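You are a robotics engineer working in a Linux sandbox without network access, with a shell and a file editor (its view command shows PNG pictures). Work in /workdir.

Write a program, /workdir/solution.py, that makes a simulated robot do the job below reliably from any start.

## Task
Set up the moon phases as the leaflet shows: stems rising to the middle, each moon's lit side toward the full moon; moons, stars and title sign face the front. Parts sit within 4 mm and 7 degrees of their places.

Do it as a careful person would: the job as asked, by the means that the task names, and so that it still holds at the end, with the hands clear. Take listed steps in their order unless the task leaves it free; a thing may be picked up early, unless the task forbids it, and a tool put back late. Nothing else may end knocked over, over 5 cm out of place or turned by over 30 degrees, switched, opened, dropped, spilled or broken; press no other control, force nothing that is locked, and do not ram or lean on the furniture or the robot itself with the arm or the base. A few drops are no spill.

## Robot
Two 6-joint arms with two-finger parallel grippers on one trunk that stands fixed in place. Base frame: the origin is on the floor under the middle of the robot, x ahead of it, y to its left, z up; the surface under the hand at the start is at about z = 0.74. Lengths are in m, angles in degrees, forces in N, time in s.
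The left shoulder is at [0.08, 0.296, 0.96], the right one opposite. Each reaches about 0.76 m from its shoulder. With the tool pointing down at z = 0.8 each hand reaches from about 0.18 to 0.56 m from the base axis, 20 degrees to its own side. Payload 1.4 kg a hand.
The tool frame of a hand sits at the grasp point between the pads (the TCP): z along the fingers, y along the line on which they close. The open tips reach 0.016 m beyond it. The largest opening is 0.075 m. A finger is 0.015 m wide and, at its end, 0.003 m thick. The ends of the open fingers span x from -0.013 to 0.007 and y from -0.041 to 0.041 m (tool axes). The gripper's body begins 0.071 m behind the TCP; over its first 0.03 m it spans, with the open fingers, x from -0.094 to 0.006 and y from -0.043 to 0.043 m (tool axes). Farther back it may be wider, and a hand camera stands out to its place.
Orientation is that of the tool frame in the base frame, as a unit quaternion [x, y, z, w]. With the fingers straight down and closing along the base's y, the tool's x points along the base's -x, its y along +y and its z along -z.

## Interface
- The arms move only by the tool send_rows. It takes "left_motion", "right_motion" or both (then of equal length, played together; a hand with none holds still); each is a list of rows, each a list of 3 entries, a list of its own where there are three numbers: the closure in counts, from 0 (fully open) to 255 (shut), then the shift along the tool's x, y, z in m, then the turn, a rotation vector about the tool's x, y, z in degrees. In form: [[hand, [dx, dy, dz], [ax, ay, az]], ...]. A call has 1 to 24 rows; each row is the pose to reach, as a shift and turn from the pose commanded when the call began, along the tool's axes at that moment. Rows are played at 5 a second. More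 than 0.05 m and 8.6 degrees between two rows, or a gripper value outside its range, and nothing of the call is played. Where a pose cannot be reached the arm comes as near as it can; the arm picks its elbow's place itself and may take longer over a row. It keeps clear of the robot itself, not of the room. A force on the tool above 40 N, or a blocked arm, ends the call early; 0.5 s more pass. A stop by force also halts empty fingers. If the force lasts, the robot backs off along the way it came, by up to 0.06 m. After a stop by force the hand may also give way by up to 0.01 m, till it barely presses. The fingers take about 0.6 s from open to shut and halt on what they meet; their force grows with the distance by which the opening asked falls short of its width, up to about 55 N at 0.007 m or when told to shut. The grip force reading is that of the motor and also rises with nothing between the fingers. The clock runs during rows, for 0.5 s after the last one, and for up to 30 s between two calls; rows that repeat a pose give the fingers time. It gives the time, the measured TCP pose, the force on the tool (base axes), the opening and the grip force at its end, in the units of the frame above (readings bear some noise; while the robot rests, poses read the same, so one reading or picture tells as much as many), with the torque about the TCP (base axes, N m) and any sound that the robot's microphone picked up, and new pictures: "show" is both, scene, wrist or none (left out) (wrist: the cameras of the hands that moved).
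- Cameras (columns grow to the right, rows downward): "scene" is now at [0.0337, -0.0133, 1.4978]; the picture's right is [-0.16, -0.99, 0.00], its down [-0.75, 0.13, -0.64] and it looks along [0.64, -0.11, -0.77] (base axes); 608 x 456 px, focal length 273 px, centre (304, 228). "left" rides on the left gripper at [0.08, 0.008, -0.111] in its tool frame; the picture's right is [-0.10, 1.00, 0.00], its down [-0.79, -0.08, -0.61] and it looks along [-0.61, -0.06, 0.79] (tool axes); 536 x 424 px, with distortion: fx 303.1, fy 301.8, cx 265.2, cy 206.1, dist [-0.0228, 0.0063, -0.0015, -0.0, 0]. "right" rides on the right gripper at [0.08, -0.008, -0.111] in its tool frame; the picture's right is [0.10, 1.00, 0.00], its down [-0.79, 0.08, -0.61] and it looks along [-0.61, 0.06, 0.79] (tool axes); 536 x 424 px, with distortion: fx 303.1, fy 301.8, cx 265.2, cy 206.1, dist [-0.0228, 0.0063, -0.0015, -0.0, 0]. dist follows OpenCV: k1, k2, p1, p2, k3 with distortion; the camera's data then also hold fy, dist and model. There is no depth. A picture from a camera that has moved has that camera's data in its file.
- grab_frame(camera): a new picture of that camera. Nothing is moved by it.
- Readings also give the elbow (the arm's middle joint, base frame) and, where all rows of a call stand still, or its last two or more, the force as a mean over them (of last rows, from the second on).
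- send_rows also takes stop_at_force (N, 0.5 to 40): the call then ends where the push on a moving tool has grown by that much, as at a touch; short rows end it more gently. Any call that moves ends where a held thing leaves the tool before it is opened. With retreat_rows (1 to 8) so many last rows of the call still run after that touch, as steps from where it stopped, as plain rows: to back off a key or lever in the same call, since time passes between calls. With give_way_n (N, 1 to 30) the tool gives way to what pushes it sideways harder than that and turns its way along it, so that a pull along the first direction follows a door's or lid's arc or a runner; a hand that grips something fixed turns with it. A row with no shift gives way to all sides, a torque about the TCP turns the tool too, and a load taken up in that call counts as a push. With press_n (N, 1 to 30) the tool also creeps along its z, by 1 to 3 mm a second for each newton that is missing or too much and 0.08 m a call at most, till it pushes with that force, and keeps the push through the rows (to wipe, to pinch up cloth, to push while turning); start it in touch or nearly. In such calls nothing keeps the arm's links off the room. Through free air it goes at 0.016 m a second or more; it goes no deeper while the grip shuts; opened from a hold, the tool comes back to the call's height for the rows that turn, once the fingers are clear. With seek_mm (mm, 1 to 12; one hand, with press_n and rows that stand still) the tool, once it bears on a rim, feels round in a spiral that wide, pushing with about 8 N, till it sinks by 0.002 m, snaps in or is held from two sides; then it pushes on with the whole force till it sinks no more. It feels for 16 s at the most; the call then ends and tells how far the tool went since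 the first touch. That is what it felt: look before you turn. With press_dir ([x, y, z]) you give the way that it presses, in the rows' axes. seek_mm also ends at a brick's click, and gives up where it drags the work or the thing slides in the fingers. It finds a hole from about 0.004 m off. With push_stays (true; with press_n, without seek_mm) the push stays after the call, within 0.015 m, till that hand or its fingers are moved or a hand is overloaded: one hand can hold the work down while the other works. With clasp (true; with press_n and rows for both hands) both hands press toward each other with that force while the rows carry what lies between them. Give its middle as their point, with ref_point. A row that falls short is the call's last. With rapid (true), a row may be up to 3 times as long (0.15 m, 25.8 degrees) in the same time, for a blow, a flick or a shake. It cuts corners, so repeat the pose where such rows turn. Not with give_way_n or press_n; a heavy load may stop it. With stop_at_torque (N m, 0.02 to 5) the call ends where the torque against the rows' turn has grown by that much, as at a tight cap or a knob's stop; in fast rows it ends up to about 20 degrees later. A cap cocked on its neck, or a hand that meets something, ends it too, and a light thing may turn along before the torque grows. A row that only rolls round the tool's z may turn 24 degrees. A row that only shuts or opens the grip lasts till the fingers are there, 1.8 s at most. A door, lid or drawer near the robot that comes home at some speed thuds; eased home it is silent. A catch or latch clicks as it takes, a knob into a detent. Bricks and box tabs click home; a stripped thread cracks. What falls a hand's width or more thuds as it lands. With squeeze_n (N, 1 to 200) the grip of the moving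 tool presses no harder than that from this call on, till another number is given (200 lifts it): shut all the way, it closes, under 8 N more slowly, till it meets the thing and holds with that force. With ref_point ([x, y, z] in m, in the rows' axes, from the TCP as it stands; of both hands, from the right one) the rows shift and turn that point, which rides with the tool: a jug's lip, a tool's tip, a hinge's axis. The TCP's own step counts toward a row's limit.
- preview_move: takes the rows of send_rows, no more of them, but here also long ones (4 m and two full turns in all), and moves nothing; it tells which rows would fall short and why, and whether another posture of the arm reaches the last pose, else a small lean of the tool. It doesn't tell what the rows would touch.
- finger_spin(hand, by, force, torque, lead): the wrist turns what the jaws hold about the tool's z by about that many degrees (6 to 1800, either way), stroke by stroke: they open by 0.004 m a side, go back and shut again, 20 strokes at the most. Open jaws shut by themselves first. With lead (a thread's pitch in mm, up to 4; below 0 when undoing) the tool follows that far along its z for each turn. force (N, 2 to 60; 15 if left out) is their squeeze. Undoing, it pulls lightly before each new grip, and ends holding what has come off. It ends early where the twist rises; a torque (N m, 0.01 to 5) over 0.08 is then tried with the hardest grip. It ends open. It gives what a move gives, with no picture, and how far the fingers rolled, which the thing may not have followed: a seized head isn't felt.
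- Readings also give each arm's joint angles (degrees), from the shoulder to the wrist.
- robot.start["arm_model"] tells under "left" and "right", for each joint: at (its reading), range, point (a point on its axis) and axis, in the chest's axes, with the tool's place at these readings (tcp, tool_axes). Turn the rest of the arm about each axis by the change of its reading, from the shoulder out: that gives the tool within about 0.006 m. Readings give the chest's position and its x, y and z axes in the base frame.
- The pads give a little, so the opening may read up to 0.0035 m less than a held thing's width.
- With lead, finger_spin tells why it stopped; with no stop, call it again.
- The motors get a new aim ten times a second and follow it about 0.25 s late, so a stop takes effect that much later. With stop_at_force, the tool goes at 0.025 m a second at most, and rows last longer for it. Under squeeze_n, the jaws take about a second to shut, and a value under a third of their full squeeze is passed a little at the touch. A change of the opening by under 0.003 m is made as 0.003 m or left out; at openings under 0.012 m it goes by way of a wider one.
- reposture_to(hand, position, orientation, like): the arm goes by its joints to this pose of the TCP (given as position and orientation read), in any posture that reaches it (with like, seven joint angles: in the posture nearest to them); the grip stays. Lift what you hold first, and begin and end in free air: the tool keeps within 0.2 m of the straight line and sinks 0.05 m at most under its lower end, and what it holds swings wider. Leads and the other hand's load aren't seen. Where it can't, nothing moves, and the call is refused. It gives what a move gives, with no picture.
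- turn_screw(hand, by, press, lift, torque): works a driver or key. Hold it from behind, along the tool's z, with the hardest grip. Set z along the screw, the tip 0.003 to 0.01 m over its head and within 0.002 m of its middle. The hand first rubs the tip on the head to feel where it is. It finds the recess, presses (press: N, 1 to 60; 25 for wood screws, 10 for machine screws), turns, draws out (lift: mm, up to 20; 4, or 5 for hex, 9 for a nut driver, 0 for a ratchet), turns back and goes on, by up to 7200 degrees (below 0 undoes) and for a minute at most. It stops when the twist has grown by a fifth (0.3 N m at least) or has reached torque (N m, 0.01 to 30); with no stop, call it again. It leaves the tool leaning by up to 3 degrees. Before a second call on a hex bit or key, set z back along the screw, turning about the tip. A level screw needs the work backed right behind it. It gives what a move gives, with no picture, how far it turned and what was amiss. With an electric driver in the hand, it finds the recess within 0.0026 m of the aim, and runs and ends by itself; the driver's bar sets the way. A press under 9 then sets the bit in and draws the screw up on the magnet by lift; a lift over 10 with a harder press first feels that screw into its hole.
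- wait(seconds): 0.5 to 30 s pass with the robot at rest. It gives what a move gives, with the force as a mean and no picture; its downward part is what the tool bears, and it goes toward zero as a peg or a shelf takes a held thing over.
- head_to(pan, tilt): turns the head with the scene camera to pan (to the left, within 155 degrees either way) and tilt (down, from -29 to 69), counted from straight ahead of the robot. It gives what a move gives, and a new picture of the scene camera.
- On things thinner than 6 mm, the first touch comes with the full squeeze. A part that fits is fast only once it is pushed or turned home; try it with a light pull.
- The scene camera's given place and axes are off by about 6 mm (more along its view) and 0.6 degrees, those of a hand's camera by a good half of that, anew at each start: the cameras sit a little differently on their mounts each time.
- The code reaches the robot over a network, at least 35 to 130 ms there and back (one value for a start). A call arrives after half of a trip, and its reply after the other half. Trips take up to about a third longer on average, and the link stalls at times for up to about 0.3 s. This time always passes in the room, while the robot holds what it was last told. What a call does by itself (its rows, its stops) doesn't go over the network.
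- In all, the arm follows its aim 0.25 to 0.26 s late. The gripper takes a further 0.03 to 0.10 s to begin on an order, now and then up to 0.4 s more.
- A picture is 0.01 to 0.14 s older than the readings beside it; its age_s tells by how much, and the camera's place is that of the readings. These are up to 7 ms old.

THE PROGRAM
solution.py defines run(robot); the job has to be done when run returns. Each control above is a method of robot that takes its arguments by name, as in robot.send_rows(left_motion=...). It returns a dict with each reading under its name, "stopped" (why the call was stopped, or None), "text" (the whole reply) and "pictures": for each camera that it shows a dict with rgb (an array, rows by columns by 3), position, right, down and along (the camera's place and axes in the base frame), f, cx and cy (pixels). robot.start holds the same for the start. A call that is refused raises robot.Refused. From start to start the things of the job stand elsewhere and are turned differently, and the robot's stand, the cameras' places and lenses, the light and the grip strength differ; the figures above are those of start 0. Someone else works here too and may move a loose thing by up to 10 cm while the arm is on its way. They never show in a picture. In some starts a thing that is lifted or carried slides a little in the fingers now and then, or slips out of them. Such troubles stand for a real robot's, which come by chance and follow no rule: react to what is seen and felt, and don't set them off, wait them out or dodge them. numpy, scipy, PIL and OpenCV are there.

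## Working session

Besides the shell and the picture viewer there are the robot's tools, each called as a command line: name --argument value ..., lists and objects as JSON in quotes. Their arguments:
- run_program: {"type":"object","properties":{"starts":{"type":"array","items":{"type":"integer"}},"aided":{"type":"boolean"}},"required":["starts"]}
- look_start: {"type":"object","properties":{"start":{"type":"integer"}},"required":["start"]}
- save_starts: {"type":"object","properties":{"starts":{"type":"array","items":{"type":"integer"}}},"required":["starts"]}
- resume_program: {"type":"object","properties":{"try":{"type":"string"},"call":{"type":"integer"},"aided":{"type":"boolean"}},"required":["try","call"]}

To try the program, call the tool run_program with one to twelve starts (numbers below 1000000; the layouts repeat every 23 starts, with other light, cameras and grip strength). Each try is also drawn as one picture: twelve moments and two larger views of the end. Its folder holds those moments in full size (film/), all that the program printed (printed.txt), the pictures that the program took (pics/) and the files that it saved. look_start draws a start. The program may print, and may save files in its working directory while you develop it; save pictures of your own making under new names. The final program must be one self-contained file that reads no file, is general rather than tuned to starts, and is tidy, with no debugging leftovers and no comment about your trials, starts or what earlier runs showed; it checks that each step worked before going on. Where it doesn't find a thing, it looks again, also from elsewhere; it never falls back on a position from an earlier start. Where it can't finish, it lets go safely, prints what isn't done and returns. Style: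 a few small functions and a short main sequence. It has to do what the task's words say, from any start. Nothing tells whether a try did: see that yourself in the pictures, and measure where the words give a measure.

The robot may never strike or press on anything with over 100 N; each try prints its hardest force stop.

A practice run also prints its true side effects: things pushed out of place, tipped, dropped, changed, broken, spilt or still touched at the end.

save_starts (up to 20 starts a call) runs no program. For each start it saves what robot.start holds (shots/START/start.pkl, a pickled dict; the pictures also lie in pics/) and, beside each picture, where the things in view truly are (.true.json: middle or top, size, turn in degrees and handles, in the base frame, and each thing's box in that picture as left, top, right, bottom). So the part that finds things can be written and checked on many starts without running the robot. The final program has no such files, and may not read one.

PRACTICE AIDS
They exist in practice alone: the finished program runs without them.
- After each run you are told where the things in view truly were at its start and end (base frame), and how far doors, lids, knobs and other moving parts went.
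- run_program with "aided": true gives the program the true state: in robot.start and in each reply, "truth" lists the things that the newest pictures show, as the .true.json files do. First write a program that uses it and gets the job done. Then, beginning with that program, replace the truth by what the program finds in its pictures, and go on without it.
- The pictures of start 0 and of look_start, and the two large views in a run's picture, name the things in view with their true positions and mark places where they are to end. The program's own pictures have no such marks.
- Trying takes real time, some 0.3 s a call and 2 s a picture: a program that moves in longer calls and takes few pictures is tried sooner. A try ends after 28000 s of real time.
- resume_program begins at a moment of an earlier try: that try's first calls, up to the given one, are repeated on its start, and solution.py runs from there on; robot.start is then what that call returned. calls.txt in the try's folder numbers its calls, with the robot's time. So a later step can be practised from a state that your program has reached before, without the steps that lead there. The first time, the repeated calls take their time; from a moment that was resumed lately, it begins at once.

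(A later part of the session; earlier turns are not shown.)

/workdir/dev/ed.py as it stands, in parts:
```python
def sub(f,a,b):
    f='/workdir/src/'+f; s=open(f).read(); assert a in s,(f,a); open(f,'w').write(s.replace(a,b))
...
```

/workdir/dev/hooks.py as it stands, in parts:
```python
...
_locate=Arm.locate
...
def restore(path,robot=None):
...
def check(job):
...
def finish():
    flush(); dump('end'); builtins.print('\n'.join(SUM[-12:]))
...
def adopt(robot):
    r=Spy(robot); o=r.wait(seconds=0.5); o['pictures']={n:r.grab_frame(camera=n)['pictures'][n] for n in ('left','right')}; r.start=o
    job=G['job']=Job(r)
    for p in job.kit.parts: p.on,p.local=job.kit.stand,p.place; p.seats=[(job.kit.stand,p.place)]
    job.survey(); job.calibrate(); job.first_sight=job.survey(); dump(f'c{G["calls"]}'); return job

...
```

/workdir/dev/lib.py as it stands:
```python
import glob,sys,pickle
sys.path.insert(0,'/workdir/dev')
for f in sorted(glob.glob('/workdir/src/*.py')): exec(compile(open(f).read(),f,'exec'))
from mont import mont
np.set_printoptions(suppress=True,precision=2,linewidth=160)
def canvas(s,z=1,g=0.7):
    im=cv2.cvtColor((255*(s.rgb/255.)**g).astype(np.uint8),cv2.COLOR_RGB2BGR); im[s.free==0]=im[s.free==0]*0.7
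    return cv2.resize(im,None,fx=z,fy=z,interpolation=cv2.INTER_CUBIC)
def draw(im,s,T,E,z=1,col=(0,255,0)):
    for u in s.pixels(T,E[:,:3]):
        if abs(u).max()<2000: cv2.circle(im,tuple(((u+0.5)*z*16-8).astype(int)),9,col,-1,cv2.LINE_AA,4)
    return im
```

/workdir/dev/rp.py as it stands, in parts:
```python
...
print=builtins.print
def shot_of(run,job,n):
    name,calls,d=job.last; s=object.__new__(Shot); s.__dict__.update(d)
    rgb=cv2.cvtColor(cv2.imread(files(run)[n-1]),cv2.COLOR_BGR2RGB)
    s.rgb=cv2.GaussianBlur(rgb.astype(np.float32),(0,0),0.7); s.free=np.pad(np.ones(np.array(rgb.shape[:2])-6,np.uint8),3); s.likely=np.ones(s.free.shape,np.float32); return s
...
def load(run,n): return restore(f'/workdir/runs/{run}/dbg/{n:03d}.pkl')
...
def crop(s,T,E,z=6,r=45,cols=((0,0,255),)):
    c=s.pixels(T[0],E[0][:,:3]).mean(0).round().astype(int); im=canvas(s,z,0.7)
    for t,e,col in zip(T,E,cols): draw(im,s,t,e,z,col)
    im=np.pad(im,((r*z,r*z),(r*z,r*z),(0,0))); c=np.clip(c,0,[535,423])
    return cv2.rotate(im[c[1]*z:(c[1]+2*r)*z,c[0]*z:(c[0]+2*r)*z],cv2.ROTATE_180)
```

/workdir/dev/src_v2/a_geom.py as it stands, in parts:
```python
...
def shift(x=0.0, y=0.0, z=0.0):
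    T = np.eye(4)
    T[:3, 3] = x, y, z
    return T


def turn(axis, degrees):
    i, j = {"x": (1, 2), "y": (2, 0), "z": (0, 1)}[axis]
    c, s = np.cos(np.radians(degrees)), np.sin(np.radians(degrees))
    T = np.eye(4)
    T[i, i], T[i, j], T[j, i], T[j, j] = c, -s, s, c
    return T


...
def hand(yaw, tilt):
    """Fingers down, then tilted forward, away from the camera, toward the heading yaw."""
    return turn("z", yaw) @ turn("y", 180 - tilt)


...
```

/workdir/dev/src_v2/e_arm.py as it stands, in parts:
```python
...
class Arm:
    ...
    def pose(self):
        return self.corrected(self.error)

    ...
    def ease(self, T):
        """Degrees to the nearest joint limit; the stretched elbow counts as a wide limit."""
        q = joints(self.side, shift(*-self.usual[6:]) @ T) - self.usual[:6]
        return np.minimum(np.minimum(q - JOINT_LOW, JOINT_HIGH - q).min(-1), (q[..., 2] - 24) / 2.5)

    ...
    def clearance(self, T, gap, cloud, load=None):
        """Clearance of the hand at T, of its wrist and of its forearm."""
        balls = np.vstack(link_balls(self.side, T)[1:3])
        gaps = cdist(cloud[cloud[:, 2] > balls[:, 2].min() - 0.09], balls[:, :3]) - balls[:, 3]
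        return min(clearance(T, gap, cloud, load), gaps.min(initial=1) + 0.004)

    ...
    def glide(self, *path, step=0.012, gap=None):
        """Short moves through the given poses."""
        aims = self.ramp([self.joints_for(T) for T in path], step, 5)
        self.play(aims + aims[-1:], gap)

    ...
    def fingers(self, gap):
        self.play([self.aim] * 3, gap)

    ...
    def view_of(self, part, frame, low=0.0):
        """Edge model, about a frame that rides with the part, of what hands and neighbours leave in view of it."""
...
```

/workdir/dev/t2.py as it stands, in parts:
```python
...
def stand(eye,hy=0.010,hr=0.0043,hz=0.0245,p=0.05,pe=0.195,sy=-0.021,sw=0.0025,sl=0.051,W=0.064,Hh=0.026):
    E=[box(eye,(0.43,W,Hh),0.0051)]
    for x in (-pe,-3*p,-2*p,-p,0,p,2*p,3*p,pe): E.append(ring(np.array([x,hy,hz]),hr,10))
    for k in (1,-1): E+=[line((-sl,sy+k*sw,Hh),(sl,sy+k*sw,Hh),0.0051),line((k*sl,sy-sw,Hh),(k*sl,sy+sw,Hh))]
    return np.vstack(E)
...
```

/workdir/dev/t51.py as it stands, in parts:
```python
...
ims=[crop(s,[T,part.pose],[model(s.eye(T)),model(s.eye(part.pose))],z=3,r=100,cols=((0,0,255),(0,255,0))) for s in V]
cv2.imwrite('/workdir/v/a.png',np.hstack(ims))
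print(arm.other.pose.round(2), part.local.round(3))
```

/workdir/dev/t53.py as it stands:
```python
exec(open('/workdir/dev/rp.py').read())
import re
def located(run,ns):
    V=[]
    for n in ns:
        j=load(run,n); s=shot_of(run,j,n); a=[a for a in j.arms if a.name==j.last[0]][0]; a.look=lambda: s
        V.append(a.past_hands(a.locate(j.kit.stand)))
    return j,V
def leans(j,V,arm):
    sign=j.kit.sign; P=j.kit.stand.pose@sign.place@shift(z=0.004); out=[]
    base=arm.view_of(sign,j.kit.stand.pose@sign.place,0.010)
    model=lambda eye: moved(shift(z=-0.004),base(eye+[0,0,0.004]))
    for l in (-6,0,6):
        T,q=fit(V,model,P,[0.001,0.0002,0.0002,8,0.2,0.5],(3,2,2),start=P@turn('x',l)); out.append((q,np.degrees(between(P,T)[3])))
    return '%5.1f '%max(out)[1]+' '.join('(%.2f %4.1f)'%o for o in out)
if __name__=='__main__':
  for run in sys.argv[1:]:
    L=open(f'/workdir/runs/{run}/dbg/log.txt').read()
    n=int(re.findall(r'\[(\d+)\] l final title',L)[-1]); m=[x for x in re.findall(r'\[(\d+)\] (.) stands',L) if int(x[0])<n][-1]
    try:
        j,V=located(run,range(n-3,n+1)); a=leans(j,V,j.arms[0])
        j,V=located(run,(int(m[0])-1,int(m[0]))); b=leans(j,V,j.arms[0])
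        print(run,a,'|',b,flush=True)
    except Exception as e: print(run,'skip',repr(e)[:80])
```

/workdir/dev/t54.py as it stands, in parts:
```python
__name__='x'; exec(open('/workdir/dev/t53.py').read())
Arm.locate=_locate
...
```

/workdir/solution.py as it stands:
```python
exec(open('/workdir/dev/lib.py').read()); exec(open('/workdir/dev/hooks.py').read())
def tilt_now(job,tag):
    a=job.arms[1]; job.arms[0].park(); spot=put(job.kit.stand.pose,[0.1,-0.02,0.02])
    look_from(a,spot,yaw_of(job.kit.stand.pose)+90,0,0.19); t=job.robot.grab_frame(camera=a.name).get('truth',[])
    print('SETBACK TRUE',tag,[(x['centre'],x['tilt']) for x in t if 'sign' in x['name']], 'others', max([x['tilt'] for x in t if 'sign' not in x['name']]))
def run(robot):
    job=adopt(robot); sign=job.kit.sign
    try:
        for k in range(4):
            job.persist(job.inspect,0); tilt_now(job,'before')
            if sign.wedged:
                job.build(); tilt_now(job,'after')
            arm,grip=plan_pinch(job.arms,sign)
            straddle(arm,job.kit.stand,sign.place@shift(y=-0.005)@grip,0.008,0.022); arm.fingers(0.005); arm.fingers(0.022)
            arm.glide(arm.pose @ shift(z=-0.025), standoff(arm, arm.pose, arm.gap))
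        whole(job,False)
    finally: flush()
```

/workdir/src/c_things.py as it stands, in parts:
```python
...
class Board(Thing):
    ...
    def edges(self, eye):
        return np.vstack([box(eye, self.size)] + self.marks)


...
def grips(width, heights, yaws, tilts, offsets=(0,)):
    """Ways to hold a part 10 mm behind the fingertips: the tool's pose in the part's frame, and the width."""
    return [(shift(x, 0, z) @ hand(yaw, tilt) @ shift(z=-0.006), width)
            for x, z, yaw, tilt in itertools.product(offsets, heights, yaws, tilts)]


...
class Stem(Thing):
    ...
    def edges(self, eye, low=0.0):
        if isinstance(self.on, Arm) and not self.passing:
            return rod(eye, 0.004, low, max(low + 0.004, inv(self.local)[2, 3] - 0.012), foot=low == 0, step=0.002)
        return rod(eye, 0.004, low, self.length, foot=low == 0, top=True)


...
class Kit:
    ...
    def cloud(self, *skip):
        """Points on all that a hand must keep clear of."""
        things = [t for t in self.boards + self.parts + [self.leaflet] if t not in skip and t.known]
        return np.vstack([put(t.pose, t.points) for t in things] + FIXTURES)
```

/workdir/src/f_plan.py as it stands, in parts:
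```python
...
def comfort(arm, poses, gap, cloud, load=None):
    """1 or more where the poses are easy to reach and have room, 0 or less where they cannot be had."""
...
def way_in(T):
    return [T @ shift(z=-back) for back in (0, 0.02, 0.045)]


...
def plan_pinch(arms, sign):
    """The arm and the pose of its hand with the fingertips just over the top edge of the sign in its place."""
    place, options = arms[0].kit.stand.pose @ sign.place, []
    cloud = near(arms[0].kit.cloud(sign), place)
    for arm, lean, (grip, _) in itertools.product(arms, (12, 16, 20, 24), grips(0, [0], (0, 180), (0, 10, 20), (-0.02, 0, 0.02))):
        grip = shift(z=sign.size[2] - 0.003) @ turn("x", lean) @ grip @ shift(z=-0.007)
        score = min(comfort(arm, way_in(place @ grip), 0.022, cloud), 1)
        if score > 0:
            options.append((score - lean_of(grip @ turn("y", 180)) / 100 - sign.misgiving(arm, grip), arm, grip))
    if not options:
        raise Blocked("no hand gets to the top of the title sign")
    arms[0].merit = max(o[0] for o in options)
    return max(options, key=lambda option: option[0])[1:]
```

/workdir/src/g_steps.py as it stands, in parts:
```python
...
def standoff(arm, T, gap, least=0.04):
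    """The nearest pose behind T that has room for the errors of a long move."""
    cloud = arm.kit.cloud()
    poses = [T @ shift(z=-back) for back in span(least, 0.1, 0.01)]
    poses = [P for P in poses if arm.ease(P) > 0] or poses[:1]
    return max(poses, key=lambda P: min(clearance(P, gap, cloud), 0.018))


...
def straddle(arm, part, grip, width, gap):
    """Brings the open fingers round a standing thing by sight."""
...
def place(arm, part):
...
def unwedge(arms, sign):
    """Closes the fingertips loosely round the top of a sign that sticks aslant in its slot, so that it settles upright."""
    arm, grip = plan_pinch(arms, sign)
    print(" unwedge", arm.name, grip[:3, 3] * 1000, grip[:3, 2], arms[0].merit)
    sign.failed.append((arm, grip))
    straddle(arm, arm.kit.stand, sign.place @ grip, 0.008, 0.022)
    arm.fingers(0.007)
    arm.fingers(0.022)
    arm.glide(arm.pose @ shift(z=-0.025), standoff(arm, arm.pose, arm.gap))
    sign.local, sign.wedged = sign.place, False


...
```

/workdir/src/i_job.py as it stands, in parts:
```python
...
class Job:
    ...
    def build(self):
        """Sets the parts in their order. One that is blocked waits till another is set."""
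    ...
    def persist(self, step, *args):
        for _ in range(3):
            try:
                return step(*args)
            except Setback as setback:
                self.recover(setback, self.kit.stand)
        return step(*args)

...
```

```bash
cd /workdir && grep -v "final\|lit \|   off \|TRUE [a-z0-9]* [ms]" runs/081_start3009/dbg/log.txt | grep -v "stand q" | cut -c1-200 | tail -62
```

```text
  [24] l grasp [-0.5  0.8 -1.3 -0.3 -0.2 -0.2]
   tight way left -0.007 clear 0.003 at 0.0 arms 0.098 full moon in travel
       TRUE star [390.    2.5  -0.2] tilt 0 vs 0.1 off 0.2390145041789723
       TRUE star [-0.5  2.4 -0.3] tilt 0 vs 0.6 off 0.4005147545943454
   slant [0.54 0.86 0.04]
SETBACK wedged 7
   sign read True
SETBACK TRUE before [] others 4
PART 165 16 title sign
 unwedge left [20.   -4.45 37.22] [ 0.    0.34 -0.94] 0.8
   tight way left -0.002 clear 0.004 at 3.0 arms 0.097 full moon in travel
  [30] l grasp [ 3.6 -0.3 28.   0.5  0.6  0.2]
  [31] l grasp [-1.8 -0.2 -3.4  0.2  0.1 -0. ]
  [32] l grasp [-2.  -0.8 -1.6 -0.5 -0.3 -0.1]
SETBACK TRUE after [] others 4
  [34] r grasp [ 1.8 -0.8 30.6 -0.2  0.4 -0.1]
  [35] r grasp [ 0.7  0.4 -1.4 -0.   0.1 -0.1]
       TRUE star [390.1   2.5  -0.2] tilt 0 vs 0.2 off 0.26906219596251457
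       TRUE star [-0.5  2.3 -0.2] tilt 0 vs 0.7 off 0.4541017215481681
   slant [0.53 0.87 0.05]
SETBACK wedged 7
   sign read True
SETBACK TRUE before [] others 4
PART 239 16 title sign
 unwedge right [-20.    -4.45  37.22] [-0.    0.34 -0.94] 0.8
   tight way right -0.004 clear 0.004 at 3.0 arms 0.235 gibbous moon in travel
  [41] r grasp [ 4.   0.2 29.2 -0.3  0.3 -0.1]
  [42] r grasp [ 0.1  0.6 -0.7 -0.2  0.2 -0. ]
   tight way right -0.008 clear 0.004 at 0.0 arms 0.186 full moon in travel
SETBACK TRUE after [] others 4
   tight way right -0.007 clear 0.007 at 2.9 arms 0.252 full moon in travel
  [44] r grasp [ 4.9 -3.3 28.4  0.4  0.1  0.4]
  [45] r grasp [-0.5  2.1  0.6 -0.3  0.2  0.1]
  [46] r grasp [-0.1 -1.1 -1.1  0.1 -0.  -0.2]
  [47] r grasp [ 0.6 -1.  -0.9 -0.   0.2 -0. ]
       TRUE star [390.2   2.4  -0.1] tilt 0 vs 0.3 off 0.28513737077843265
       TRUE star [-0.6  2.3 -0.2] tilt 0 vs 0.7 off 0.5353193812799597
   slant [0.53 0.87 0.15]
SETBACK wedged 7
   sign read True
PART 320 16 title sign
 unwedge right [ 0.   -4.45 37.22] [-0.    0.34 -0.94] 0.8
   tight way right -0.006 clear 0.002 at 3.0 arms 0.253 116 mm stem in travel
  [53] r grasp [ 3.3 -2.3 26.9  0.3 -0.2 -0. ]
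  [54] r grasp [-0.5  1.7  1.2 -0.3  0.4  0. ]
  [55] r grasp [ 1.2 -0.4  2.1  0.   0.1 -0. ]
       TRUE star [390.2   2.4  -0.1] tilt 0 vs 0.3 off 0.3686105324561323
       TRUE star [-0.6  2.2 -0. ] tilt 0 vs 0.9 off 0.6802094691131102
   slant [0.53 0.85 0.07]
SETBACK wedged 7
   sign read True
PART 365 16 title sign
 unwedge right [20.   -4.45 37.22] [-0.    0.34 -0.94] 0.8
   tight way right -0.01 clear 0.003 at 3.0 arms 0.272 full moon in travel
  [61] r grasp [ 3.9 -2.3 28.  -0.1  0.7  0.1]
  [62] r grasp [ 0.4 -0.4 -0.5 -0.2  0.1  0.3]
   tight way right -0.003 clear 0.023 at 0.2 arms 0.272 116 mm stem in travel
       TRUE star [390.3   2.3   0.1] tilt 0 vs 0.0 off 0.482007418903611
       TRUE star [-0.5  2.3 -0.1] tilt 0 vs 0.6 off 0.5034783716481701
   slant [0.92 0.45 0.39]
   sign read True
CHECK ['half moon 2.3mm yaw 0 tilt 4', 'half moon 2.0mm yaw 1 tilt 3', 'crescent moon 2.7mm yaw -1 tilt 3', 'crescent moon 2.4mm yaw 0 tilt 4']
```

```bash
cd /workdir && cat > dev/t55.py <<'EOF'
exec(open('/workdir/dev/rp.py').read())
for run in ('076_start248','076_start249'):
    j=restore(f'/workdir/runs/{run}/dbg/end.pkl'); kit=j.kit; sign=kit.sign; place=kit.stand.pose@sign.place; cloud=kit.cloud(sign,kit.stand)
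    for arm in j.arms:
      for yaw in (0,180):
        for lean in (16,20,24,28,32):
            g=shift(z=0.025)@turn('x',lean)@shift(-0.02)@hand(yaw,0)@shift(z=-0.013); T=place@g
            if arm.ease(T)>0: print(run,arm.name,yaw,lean,'ease %.0f'%arm.ease(T),[[round(1000*arm.clearance(T@shift(z=-b),gap,cloud)) for b in (0,0.02,0.04,0.07,0.1)] for gap in (0.016,0.022)])
EOF
python dev/t55.py; sed -n '/    def travel/,/    def park/p' src/e_arm.py | head -60
```

```text
076_start248 left 0 16 ease 28 [[6, 10, 15, 29, 38], [6, 10, 15, 28, 35]]
076_start248 left 0 20 ease 29 [[11, 16, 22, 32, 41], [11, 16, 22, 32, 40]]
076_start248 left 0 24 ease 30 [[15, 21, 27, 35, 45], [14, 19, 25, 35, 44]]
076_start248 left 0 28 ease 31 [[15, 23, 29, 38, 49], [14, 20, 27, 37, 48]]
076_start248 left 0 32 ease 32 [[17, 23, 30, 41, 50], [14, 21, 28, 40, 50]]
076_start248 right 0 16 ease 1 [[6, 10, 15, 29, 38], [6, 10, 15, 28, 35]]
076_start248 right 0 20 ease 1 [[11, 16, 22, 32, 41], [11, 16, 22, 32, 40]]
076_start248 right 0 24 ease 1 [[15, 21, 27, 35, 45], [14, 19, 25, 35, 44]]
076_start248 right 0 28 ease 1 [[15, 23, 29, 38, 49], [14, 20, 27, 37, 48]]
076_start248 right 0 32 ease 1 [[17, 23, 30, 41, 50], [14, 21, 28, 40, 50]]
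076_start248 right 180 16 ease 22 [[6, 10, 15, 31, 38], [6, 10, 15, 28, 35]]
076_start248 right 180 20 ease 24 [[11, 16, 22, 35, 41], [11, 16, 22, 32, 41]]
076_start248 right 180 24 ease 26 [[13, 20, 27, 37, 45], [12, 18, 25, 35, 44]]
076_start248 right 180 28 ease 28 [[14, 21, 29, 40, 49], [12, 18, 26, 38, 48]]
076_start248 right 180 32 ease 30 [[13, 22, 30, 38, 38], [12, 20, 28, 38, 38]]
076_start249 left 0 16 ease 23 [[6, 10, 15, 29, 38], [6, 10, 15, 28, 35]]
076_start249 left 0 20 ease 24 [[11, 16, 22, 32, 41], [11, 16, 22, 32, 40]]
076_start249 left 0 24 ease 25 [[15, 22, 27, 35, 44], [14, 19, 25, 34, 44]]
076_start249 left 0 28 ease 26 [[16, 23, 28, 28, 28], [14, 20, 27, 28, 28]]
076_start249 left 0 32 ease 27 [[11, 11, 11, 11, 11], [11, 11, 11, 11, 11]]
076_start249 right 180 16 ease 35 [[6, 10, 15, 31, 38], [6, 10, 15, 28, 35]]
076_start249 right 180 20 ease 36 [[11, 16, 22, 34, 41], [11, 16, 22, 32, 41]]
076_start249 right 180 24 ease 37 [[14, 20, 27, 37, 40], [12, 18, 25, 35, 40]]
076_start249 right 180 28 ease 38 [[13, 21, 24, 24, 24], [12, 18, 24, 24, 24]]
076_start249 right 180 32 ease 39 [[8, 8, 8, 8, 8], [8, 8, 8, 8, 8]]
    def travel(self, *goals, gap=None):
        """Goes to the first of the goals to which there is a way."""
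        for goal in goals:
            aims = self.way_to(goal, gap)
            if aims:
                return self.play(aims, gap)
        raise Blocked(f"the {self.name} arm finds no way")

    def park(self):
```

```bash
cd /workdir && python - <<'EOF'
exec(open('dev/ed.py').read())
sub('f_plan.py','''    for arm, lean, (grip, _) in itertools.product(arms, (12, 16, 20, 24), grips(0, [0], (0, 180), (0, 10, 20), (-0.02, 0, 0.02))):
        grip = shift(z=sign.size[2] - 0.003) @ turn("x", lean) @ grip @ shift(z=-0.007)
        score = min(comfort(arm, way_in(place @ grip), 0.022, cloud), 1)
''','''    for arm, lean, (grip, _) in itertools.product(arms, (16, 20, 24), grips(0, [0], (0, 180), (0, 10, 20), (-0.02, 0, 0.02))):
        grip = shift(0, 0.0005, sign.size[2] - 0.004) @ turn("x", lean) @ grip @ shift(z=-0.007)
        score = comfort(arm, way_in(place @ grip), 0.022, cloud)
''')
sub('g_steps.py','''    arm.fingers(0.007)
''','''    arm.fingers(0.007)
    print("   opening", arm.opening)
''')
EOF
cat > dev/sol_wedge.py <<'EOF'
exec(open('/workdir/dev/lib.py').read()); exec(open('/workdir/dev/hooks.py').read())
def run(robot):
    job=adopt(robot); sign=job.kit.sign
    try:
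        for k in range(ROUNDS):
            job.persist(job.inspect,0)
            if sign.wedged: job.build(); continue
            print('SETBACK upright')
            if k>ROUNDS-3: break
            arm,grip=plan_pinch(job.arms,sign)
            straddle(arm,job.kit.stand,sign.place@shift(y=-0.0055)@grip,0.008,0.022); arm.fingers(0.005); arm.fingers(0.022)
            arm.glide(arm.pose @ shift(z=-0.025), standoff(arm, arm.pose, arm.gap)); sign.failed=sign.failed[-3:]
        check(job)
    finally: finish()
ROUNDS=10
EOF
cp dev/sol_wedge.py solution.py; tail -1 runs/076_start248/calls.txt
```

```text
1129 1561.6 s send_rows
```

resume_program --try "077_start3009" --call 1094 --aided true

```text
start 3009: the program ran to its end; ended at 2108 s after 354 calls; force stops 0; side effects: none; picture: runs/082_start3009/film.png
truly, at the start (base frame, m): slate stand middle [0.425, -0.031, 0.753], turned 15.0 degrees; shortest stem middle [0.423, -0.393, 0.769], turned 88.0 degrees; crescent moon middle [0.41, 0.213, 0.783], turned -100.0 degrees; short stem middle [0.49, -0.34, 0.78], turned 88.0 degrees; half moon middle [0.543, 0.262, 0.783], turned 78.0 degrees; tall stem middle [0.551, -0.452, 0.791], turned 88.0 degrees; gibbous moon middle [0.362, 0.291, 0.783], turned -100.0 degrees; tallest stem middle [0.553, -0.397, 0.802], turned 88.0 degrees; full moon middle [0.48, 0.272, 0.783], turned -100.0 degrees; tall stem middle [0.486, -0.45, 0.791], turned 88.0 degrees; gibbous moon middle [0.467, 0.193, 0.783], turned 80.0 degrees; short stem middle [0.555, -0.342, 0.78], turned 88.0 degrees; half moon middle [0.349, 0.213, 0.783], turned 80.0 degrees; shortest stem middle [0.425, -0.338, 0.769], turned 88.0 degrees; crescent moon middle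 [0.423, 0.291, 0.783], turned -100.0 degrees; star pin middle [0.421, -0.448, 0.772], turned -92.0 degrees
truly, at the end (base frame, m): slate stand middle [0.334, -0.081, 0.753], turned -91.0 degrees; shortest stem middle [0.343, -0.23, 0.773], turned 80.0 degrees; crescent moon middle [0.343, -0.229, 0.815], turned 88.0 degrees; short stem middle [0.343, -0.18, 0.784], turned 119.0 degrees; half moon middle [0.345, 0.017, 0.837], turned -90.0 degrees; tall stem middle [0.345, -0.031, 0.795], turned 159.0 degrees; gibbous moon middle [0.343, -0.131, 0.858], turned 89.0 degrees; tallest stem middle [0.344, -0.081, 0.806], turned 139.0 degrees; full moon middle [0.344, -0.081, 0.88], turned -91.0 degrees; tall stem middle [0.343, -0.131, 0.795], turned 115.0 degrees; gibbous moon middle [0.345, -0.031, 0.858], turned -90.0 degrees; short stem middle [0.345, 0.019, 0.784], turned 140.0 degrees; half moon middle [0.343, -0.179, 0.837], turned 89.0 degrees; shortest stem middle [0.346, 0.069, 0.773], turned 139.0 degrees; crescent moon middle [0.345, 0.067, 0.815], turned -91.0 degrees; star pin middle [0.343, -0.276, 0.776], turned -90.0 degrees
[8/36] SETBACK wedged 7
[17/77] SETBACK upright
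[26/117] SETBACK wedged 7
[33/149] SETBACK upright
[40/180] SETBACK upright
[49/221] SETBACK wedged 7
[58/260] SETBACK upright
[66/306] SETBACK wedged 7
[73/348] SETBACK upright
[73/354] CHECK ['half moon 2.3mm yaw 0 tilt 4', 'half moon 2.0mm yaw 1 tilt 3', 'crescent moon 2.7mm yaw -1 tilt 3', 'c
```

```bash
cd /workdir && grep "opening\|unwedge" runs/082_start3009/dbg/log.txt | cut -c1-90; grep CHECK runs/082_start3009/dbg/log.txt; sed -i 's/ROUNDS=10/ROUNDS=7/' solution.py
```

```text
 unwedge left [-0.   -3.95 36.22] [ 0.    0.34 -0.94] 0.71835002584813
   opening 0.007
 unwedge left [20.   -3.95 36.22] [ 0.    0.34 -0.94] 0.71835002584813
   opening 0.0077
 unwedge left [-20.    -3.95  36.22] [ 0.    0.34 -0.94] 0.7183500258481199
   opening 0.007
 unwedge right [-20.    -3.95  36.22] [-0.    0.34 -0.94] 0.7183500258481199
   opening 0.007
CHECK ['half moon 2.3mm yaw 0 tilt 4', 'half moon 2.0mm yaw 1 tilt 3', 'crescent moon 2.7mm yaw -1 tilt 3', 'crescent moon 2.4mm yaw 0 tilt 4']
```

resume_program --try "076_start248" --call 1129 --aided true

```text
start 248: the program ran to its end; ended at 1917 s after 245 calls; force stops 0; side effects: none; picture: runs/083_start248/film.png
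truly, at the start (base frame, m): slate stand middle [0.487, 0.054, 0.753], turned -92.0 degrees; shortest stem middle [0.433, -0.297, 0.769], turned 82.0 degrees; crescent moon middle [0.511, 0.367, 0.783], turned -78.0 degrees; short stem middle [0.505, -0.252, 0.78], turned 82.0 degrees; half moon middle [0.618, 0.445, 0.783], turned 102.0 degrees; tall stem middle [0.554, -0.37, 0.791], turned 82.0 degrees; gibbous moon middle [0.438, 0.423, 0.783], turned -78.0 degrees; tallest stem middle [0.562, -0.316, 0.802], turned 82.0 degrees; full moon middle [0.566, 0.47, 0.783], turned -100.0 degrees; tall stem middle [0.49, -0.361, 0.791], turned 82.0 degrees; gibbous moon middle [0.572, 0.369, 0.783], turned 102.0 degrees; short stem middle [0.569, -0.261, 0.78], turned 82.0 degrees; half moon middle [0.444, 0.359, 0.783], turned 132.0 degrees; shortest stem middle [0.441, -0.243, 0.769], turned 82.0 degrees; crescent moon middle [0.495, 0.445, 0.783], turned -78.0 degrees; star pin middle [0.425, -0.352, 0.772], turned -98.0 degrees
truly, at the end (base frame, m): slate stand middle [0.413, 0.04, 0.753], turned -73.0 degrees; shortest stem middle [0.465, -0.101, 0.773], turned 102.0 degrees; crescent moon middle [0.465, -0.099, 0.815], turned 105.0 degrees; short stem middle [0.451, -0.053, 0.784], turned 128.0 degrees; half moon middle [0.45, -0.052, 0.837], turned 106.0 degrees; tall stem middle [0.409, 0.091, 0.795], turned 127.0 degrees; gibbous moon middle [0.409, 0.089, 0.859], turned -69.0 degrees; tallest stem middle [0.423, 0.043, 0.806], turned 122.0 degrees; full moon middle [0.423, 0.043, 0.88], turned -74.0 degrees; tall stem middle [0.437, -0.005, 0.795], turned 128.0 degrees; gibbous moon middle [0.437, -0.005, 0.858], turned 107.0 degrees; short stem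 middle [0.394, 0.138, 0.784], turned 134.0 degrees; half moon middle [0.394, 0.137, 0.837], turned -72.0 degrees; shortest stem middle [0.38, 0.186, 0.773], turned 143.0 degrees; crescent moon middle [0.38, 0.185, 0.815], turned -73.0 degrees; star pin middle [0.478, -0.144, 0.776], turned 107.0 degrees
[8/33] SETBACK upright
[16/74] SETBACK upright
[23/111] SETBACK upright
[30/148] SETBACK upright
[39/197] SETBACK upright
[47/239] SETBACK upright
[47/245] CHECK ['gibbous moon 2.0mm yaw 4 tilt 3', 'half moon 1.9mm yaw -1 tilt 3', 'half moon 1.7mm yaw 1 tilt 4', 'cr
```

```bash
cd /workdir && grep "slant\|sign\|grasp" runs/083_start248/dbg/log.txt | cut -c1-120 | head -40; cat > dev/t56.py <<'EOF'
exec(open('/workdir/dev/rp.py').read())
ims=[]
for run,n in (('076_start248',337),('076_start248',340),('083_start248',5),('083_start248',8)):
    j=load(run,n); s=shot_of(run,j,n); a=[a for a in j.arms if a.name==j.last[0]][0]; a.look=lambda: s; v=_locate(a,j.kit.stand)
    P=j.kit.stand.pose@j.kit.sign.place; E=j.kit.sign.edges(v.eye(P),0.008)
    ims.append(crop(v,[P],[E[::2]],z=6,r=70,cols=((0,255,0),))[170:670])
cv2.imwrite('/workdir/v/a.png',np.vstack([np.hstack(ims[:2]),np.hstack(ims[2:])]))
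EOF
python dev/t56.py
```

```text
  [8] l final title sign [ 0.3 -0.1 -1.1  3.6  0.1  0.1]
   slant [0.96 0.43 0.38]
   sign read True
  [10] r grasp [-1.5  0.3 31.5 -0.6  0.   0.2]
  [11] r grasp [-0.6 -1.3 -0.9  0.3 -0.2  0.1]
  [12] r grasp [-0.8 -0.9 -1.4 -0.  -0.2  0.2]
  [16] l final title sign [ 0.3  0.1 -1.   4.5  0.1  0.1]
   slant [0.95 0.4  0.4 ]
   sign read True
  [18] r grasp [-1.2 -1.4 32.6 -0.5 -0.1  0.1]
  [19] r grasp [-1.9  0.  -2.3 -0.   0.1 -0.1]
  [23] l final title sign [ 0.3  0.2 -0.9  4.8  0.1  0. ]
   slant [0.96 0.42 0.4 ]
   sign read True
  [25] r grasp [-2.6 -1.6 30.1 -0.5 -0.1  0.2]
  [26] r grasp [-0.   1.   0.5 -0.2  0.6 -0. ]
  [30] l final title sign [ 0.4  0.2 -1.   4.9  0.   0. ]
   slant [0.96 0.44 0.39]
   sign read True
  [32] r grasp [-2.6 -1.5 30.7 -0.2 -0.2  0.2]
  [33] r grasp [-2.2 -1.  -0.5  0.1  0.2 -0.1]
  [34] r grasp [0.3 1.4 0.5 0.1 0.3 0.1]
  [35] r grasp [-0.1 -1.3 -1.2  0.5  0.1  0.4]
  [39] l final title sign [ 0.4  0.3 -1.   5.1  0.1  0.1]
   slant [0.96 0.42 0.4 ]
   sign read True
  [41] r grasp [-2.4 -0.3 30.3 -0.4 -0.1  0.2]
  [42] r grasp [-0.3 -1.4  0.2 -0.2  0.   0.2]
  [43] r grasp [-0.5 -0.5 -2.2  0.2 -0.4  0.1]
  [47] l final title sign [ 0.4  0.4 -1.   5.2  0.   0. ]
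   slant [0.95 0.41 0.39]
   sign read True
CHECK ['gibbous moon 2.0mm yaw 4 tilt 3', 'half moon 1.9mm yaw -1 tilt 3', 'half moon 1.7mm yaw 1 tilt 4', 'crescent mooTraceback (most recent call last):
  File "/workdir/dev/t56.py", line 4, in <module>
    j=load(run,n); s=shot_of(run,j,n); a=[a for a in j.arms if a.name==j.last[0]][0]; a.look=lambda: s; v=_locate(a,j.kit.stand)
                                                                                                          ~~~~~~~^^^^^^^^^^^^^^^
  File "/workdir/src/e_arm.py", line 284, in locate
    raise Setback(f"the {board.name} is not where it was")
Setback: the stand is not where it was
```

View /workdir/v/a.png

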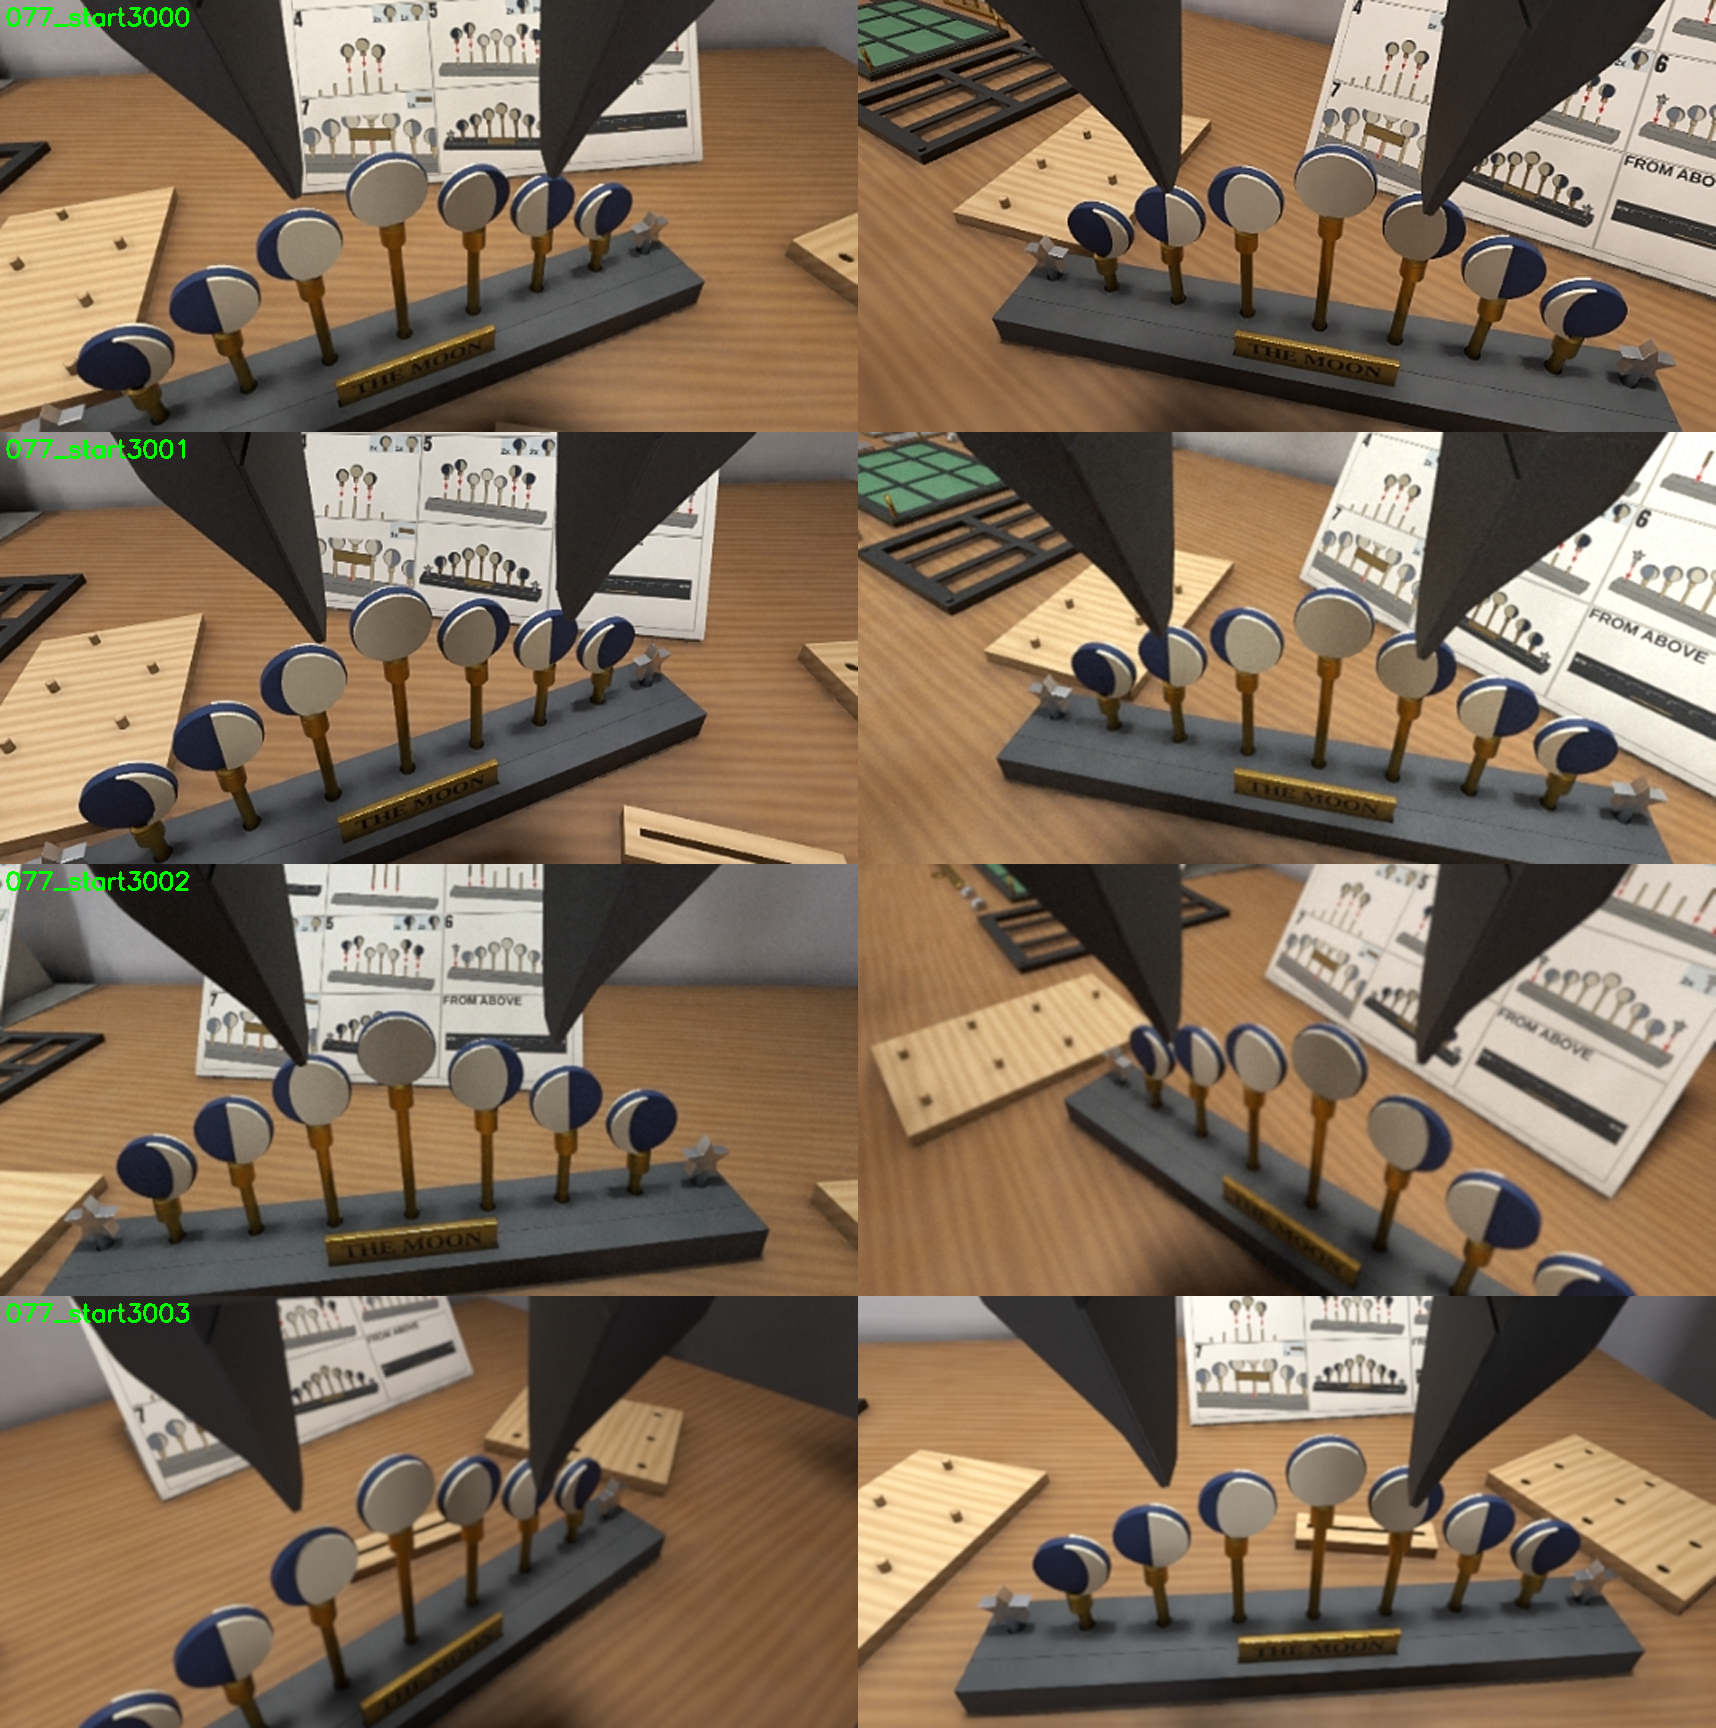

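```bash
cd /workdir && sed -i "s/s=shot_of(run,j,n);/s=shot_of(run,j,n+2*(run[:3]=='083'));/" dev/t56.py && rm v/a.png && python dev/t56.py; grep -n "final title" -A1 runs/076_start248/dbg/log.txt; grep -c . runs/083_start248/calls.txt
```

```text
988:  [340] l final title sign [ 0.3 -0.  -1.4 -4.5 -0.   0. ]
989-        off 1.1219599659257184
1374
```

View /workdir/v/a.png

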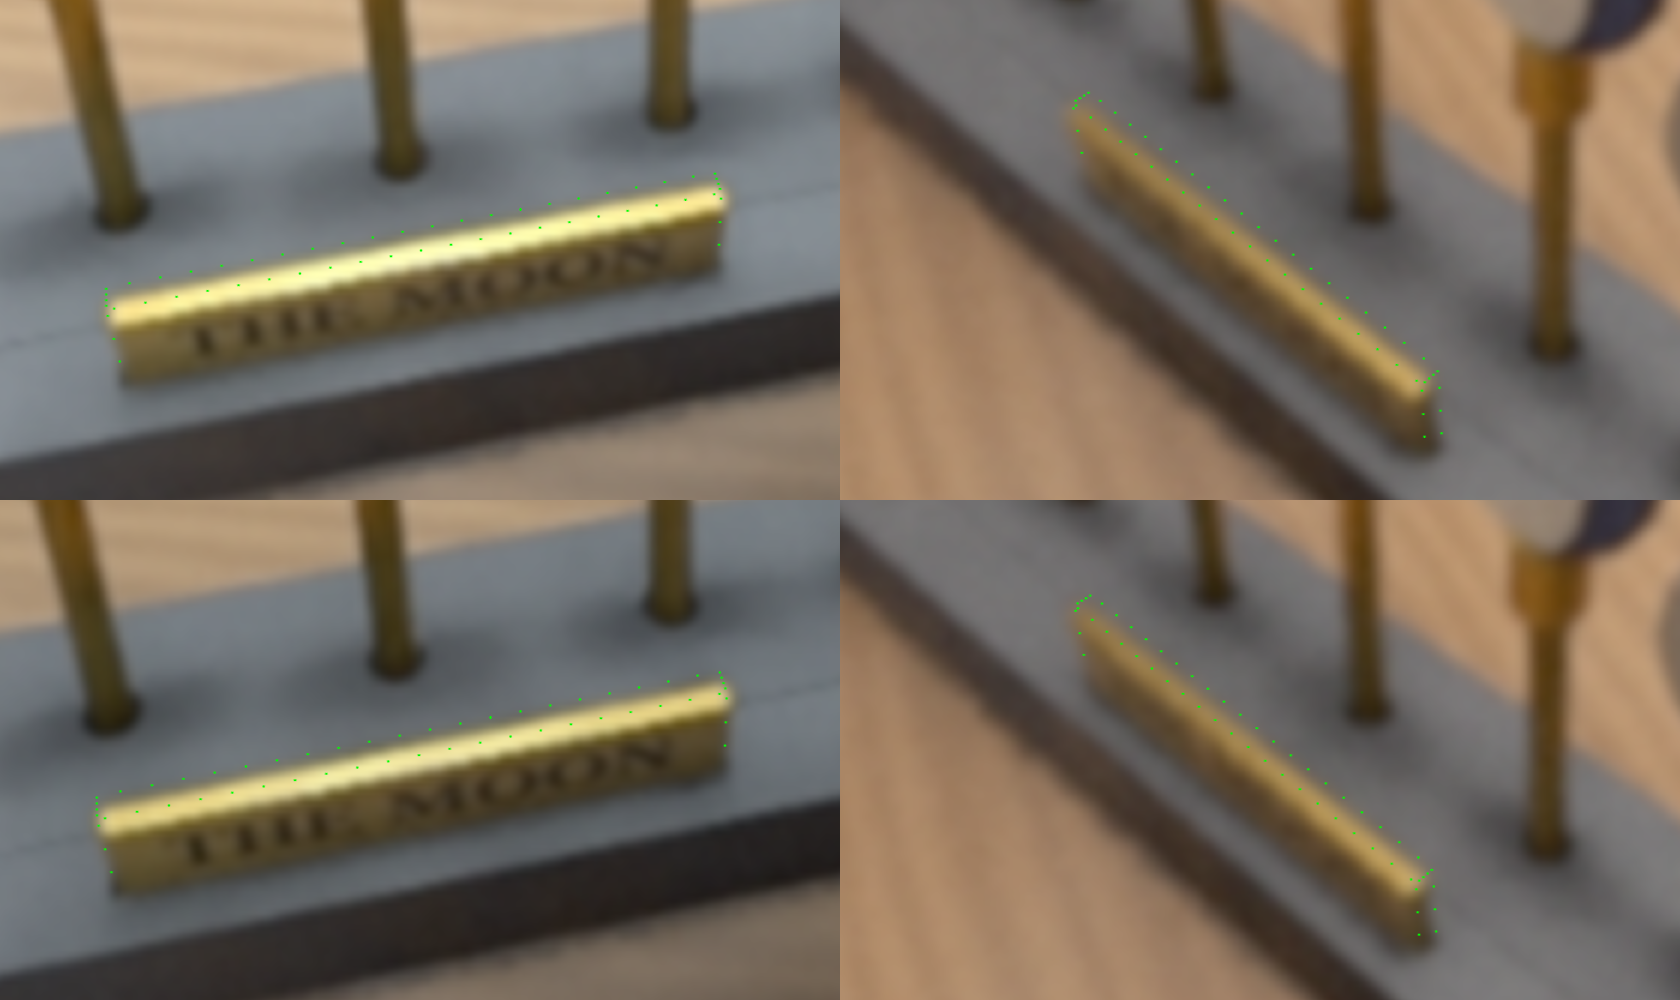

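```bash
cd /workdir && cat > dev/t57.py <<'EOF'
__name__='x'; exec(open('/workdir/dev/t53.py').read())
Arm.locate=_locate
_s=shot_of
def shot_of(run,j,n): return _s(run,j,n+2*(run[:3]>'080'))
def show(run,n):
    j,V=located(run,range(n-3,n+1)); arm=j.arms[0]; sign=j.kit.sign; place=j.kit.stand.pose@sign.place
    model, play = arm.view_of(sign, place, sign.depth + 0.002), [0.001, 0.0003, 0.0002, 1.5, 0.2, 0.5]
    out=[]
    for lean in (0,7,-7):
        T,q=fit(V,model,place@turn('x',lean),play,(3,2,2)); top=put(inv(place)@T,[0,0,0.028])*1000-[0,0,28]; out.append('%.2f y%.1f z%.1f'%(q,top[1],top[2]))
    builtins.print(run,n,' | '.join(out),flush=True)
for run in sys.argv[1:]:
    L=open(f'/workdir/runs/{run}/dbg/log.txt').read()
    for n in re.findall(r'\[(\d+)\] l final title',L)[:3]: show(run,int(n))
EOF
python dev/t57.py 076_start248 083_start248 082_start3009 076_start249 076_start250 067_start237
```

```text
076_start248 340 0.49 y0.7 z0.0 | 0.97 y-3.6 z-0.2 | 0.49 y0.9 z-0.1
083_start248 8 0.48 y1.5 z-0.0 | 0.96 y-2.5 z-0.2 | 0.48 y1.6 z-0.2
083_start248 16 0.96 y-0.2 z0.0 | 0.51 y-4.4 z-0.4 | 0.50 y4.0 z-0.3
083_start248 23 0.97 y-0.0 z0.0 | 0.52 y-4.2 z-0.4 | 0.50 y4.1 z-0.3Traceback (most recent call last):
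  File "/workdir/dev/t57.py", line 14, in <module>
    for n in re.findall(r'\[(\d+)\] l final title',L)[:3]: show(run,int(n))
                                                           ~~~~^^^^^^^^^^^^
  File "/workdir/dev/t57.py", line 6, in show
    j,V=located(run,range(n-3,n+1)); arm=j.arms[0]; sign=j.kit.sign; place=j.kit.stand.pose@sign.place
        ~~~~~~~^^^^^^^^^^^^^^^^^^^^
  File "<string>", line 7, in located
  File "/workdir/src/e_arm.py", line 284, in locate
    raise Setback(f"the {board.name} is not where it was")
x.Setback: the stand is not where it was
```

```bash
cd /workdir && sed -n '/    def view_of/,/    def [a-z]*(self/p' src/e_arm.py | head -20; sed -n '/    def locate/,$p' src/e_arm.py; sed -n 1,32p runs/083_start248/dbg/log.txt | grep -v "final [a-su-z]\|TRUE\|off\|lit" | cut -c1-120; ls runs/083_start248/pics | grep png | sort -n | head -16 | xargs
```

```text
    def view_of(self, part, frame, low=0.0):
        """Edge model, about a frame that rides with the part, of what hands and neighbours leave in view of it."""
        to_part, to_frame = inv(frame) @ part.pose, inv(frame)
        solids = [(to_frame @ p.pose, faces) for p in self.kit.parts if p.known for faces in p.cores]
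        for arm in (self, self.other):
            sides = [arm.pose @ np.diag([1, sign, 1, 1]) @ shift(y=arm.opening / 2) for sign in (1, -1)]
            solids += [(to_frame @ T, faces) for T in sides for faces in FINGER_FACES] + [(to_frame @ arm.pose, BODY_FACES[0])]
        return lambda eye: unhidden(moved(to_part, part.edges(put(inv(to_part), eye), low)), eye, solids)

    def find_fingers(self):
        """Corrects the camera's mount by the outline of the open fingers; tells whether it found them."""
        ends = [(ends + [0, self.opening / 2, 0]) * [1, sign, 1] for ends in FINGER_OUTLINE for sign in (1, -1)]
        outline = np.vstack([line(*pair, min(0.003, norm(pair[1] - pair[0]) / 4)) for pair in ends])
        seen, quality = search(self.look(), lambda eye: outline, self.pose, [0.005] * 3 + [0.35] * 3, 20,
                               zooms=span(0.91, 1.09, 0.03))
        if quality > 0.75:
            self.mount = inv(seen) @ self.pose @ self.mount
        return quality > 0.75

    def past_hands(self, shot):
    def locate(self, board, wide=False):
        """Takes a picture, fits a board in it and corrects the arm's pose, and the picture's, by it.

        A board that this hand has found since the last setback and now finds far off has been moved.
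        """
        shot, model = self.look(), self.kit.model(board)
        middle = shift(*put(inv(board.pose), self.pose[:3, 3]))

        def about_hand(eye):
            return moved(inv(middle), model(put(middle, eye)))
        way_since = norm(middle[:3, 3] - self.last_fix)
        guess, spread = board.pose @ middle, np.array([0.01, 0.01, 0.01, 2, 2, 3]) * min(0.25 + way_since / 0.15, 1)
        seek = partial(search, self.past_hands(shot), about_hand, spread=spread, turns=span(-4, 4, 2), zooms=(0.95, 1, 1.05))
        seen, quality = seek(guess, reach=70 if wide else 30)
        if quality < 0.6:
            again, better = seek(seen, reach=30)
            seen, quality = (again, better) if better > quality + 0.1 else (seen, quality)
        self.quality = quality
        true_pose = guess @ inv(seen) @ self.pose
        off = norm((true_pose - self.pose)[:2, 3])
        if quality < 0.36 + 8 * min(off, 0.02) or off > 0.018 and board in self.located:
            raise Setback(f"the {board.name} is not where it was")
        self.learn(true_pose)
        self.located.add(board)
        shot.camera, self.last_fix = self.pose @ self.mount, put(inv(board.pose), self.pose[:3, 3])
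        return shot
  [2] l moon rack q 0.98 [11.3  8.8 -1.5 -1.1  2.5  3.4]
  [4] r stem rack q 0.97 [13.3  8.7 -0.2 -0.5  1.   1.1]
  [5] l stand q 0.71 [ 2.   1.1 -1.8 -0.9 -0.9  0.6]
  [6] l stand q 0.70 [-0.  -1.6 -0.7  0.2 -0.1  0.1]
  [7] r stand q 0.70 [ 1.3 -2.1 -1.8  0.8 -0.2 -0.3]
  [8] r stand q 0.71 [ 1.8  1.6  0.9 -0.5  0.  -0.1]
  [8] l final title sign [ 0.3 -0.1 -1.1  3.6  0.1  0.1]
1197_left.png 1198_right.png 1199_scene.png 1202_left.png 1203_left.png 1206_right.png 1207_right.png 1212_scene.png 1215_left.png 1218_left.png 1223_right.png 1226_right.png 1236_right.png 1238_right.png 1240_right.png 1243_right.png
```

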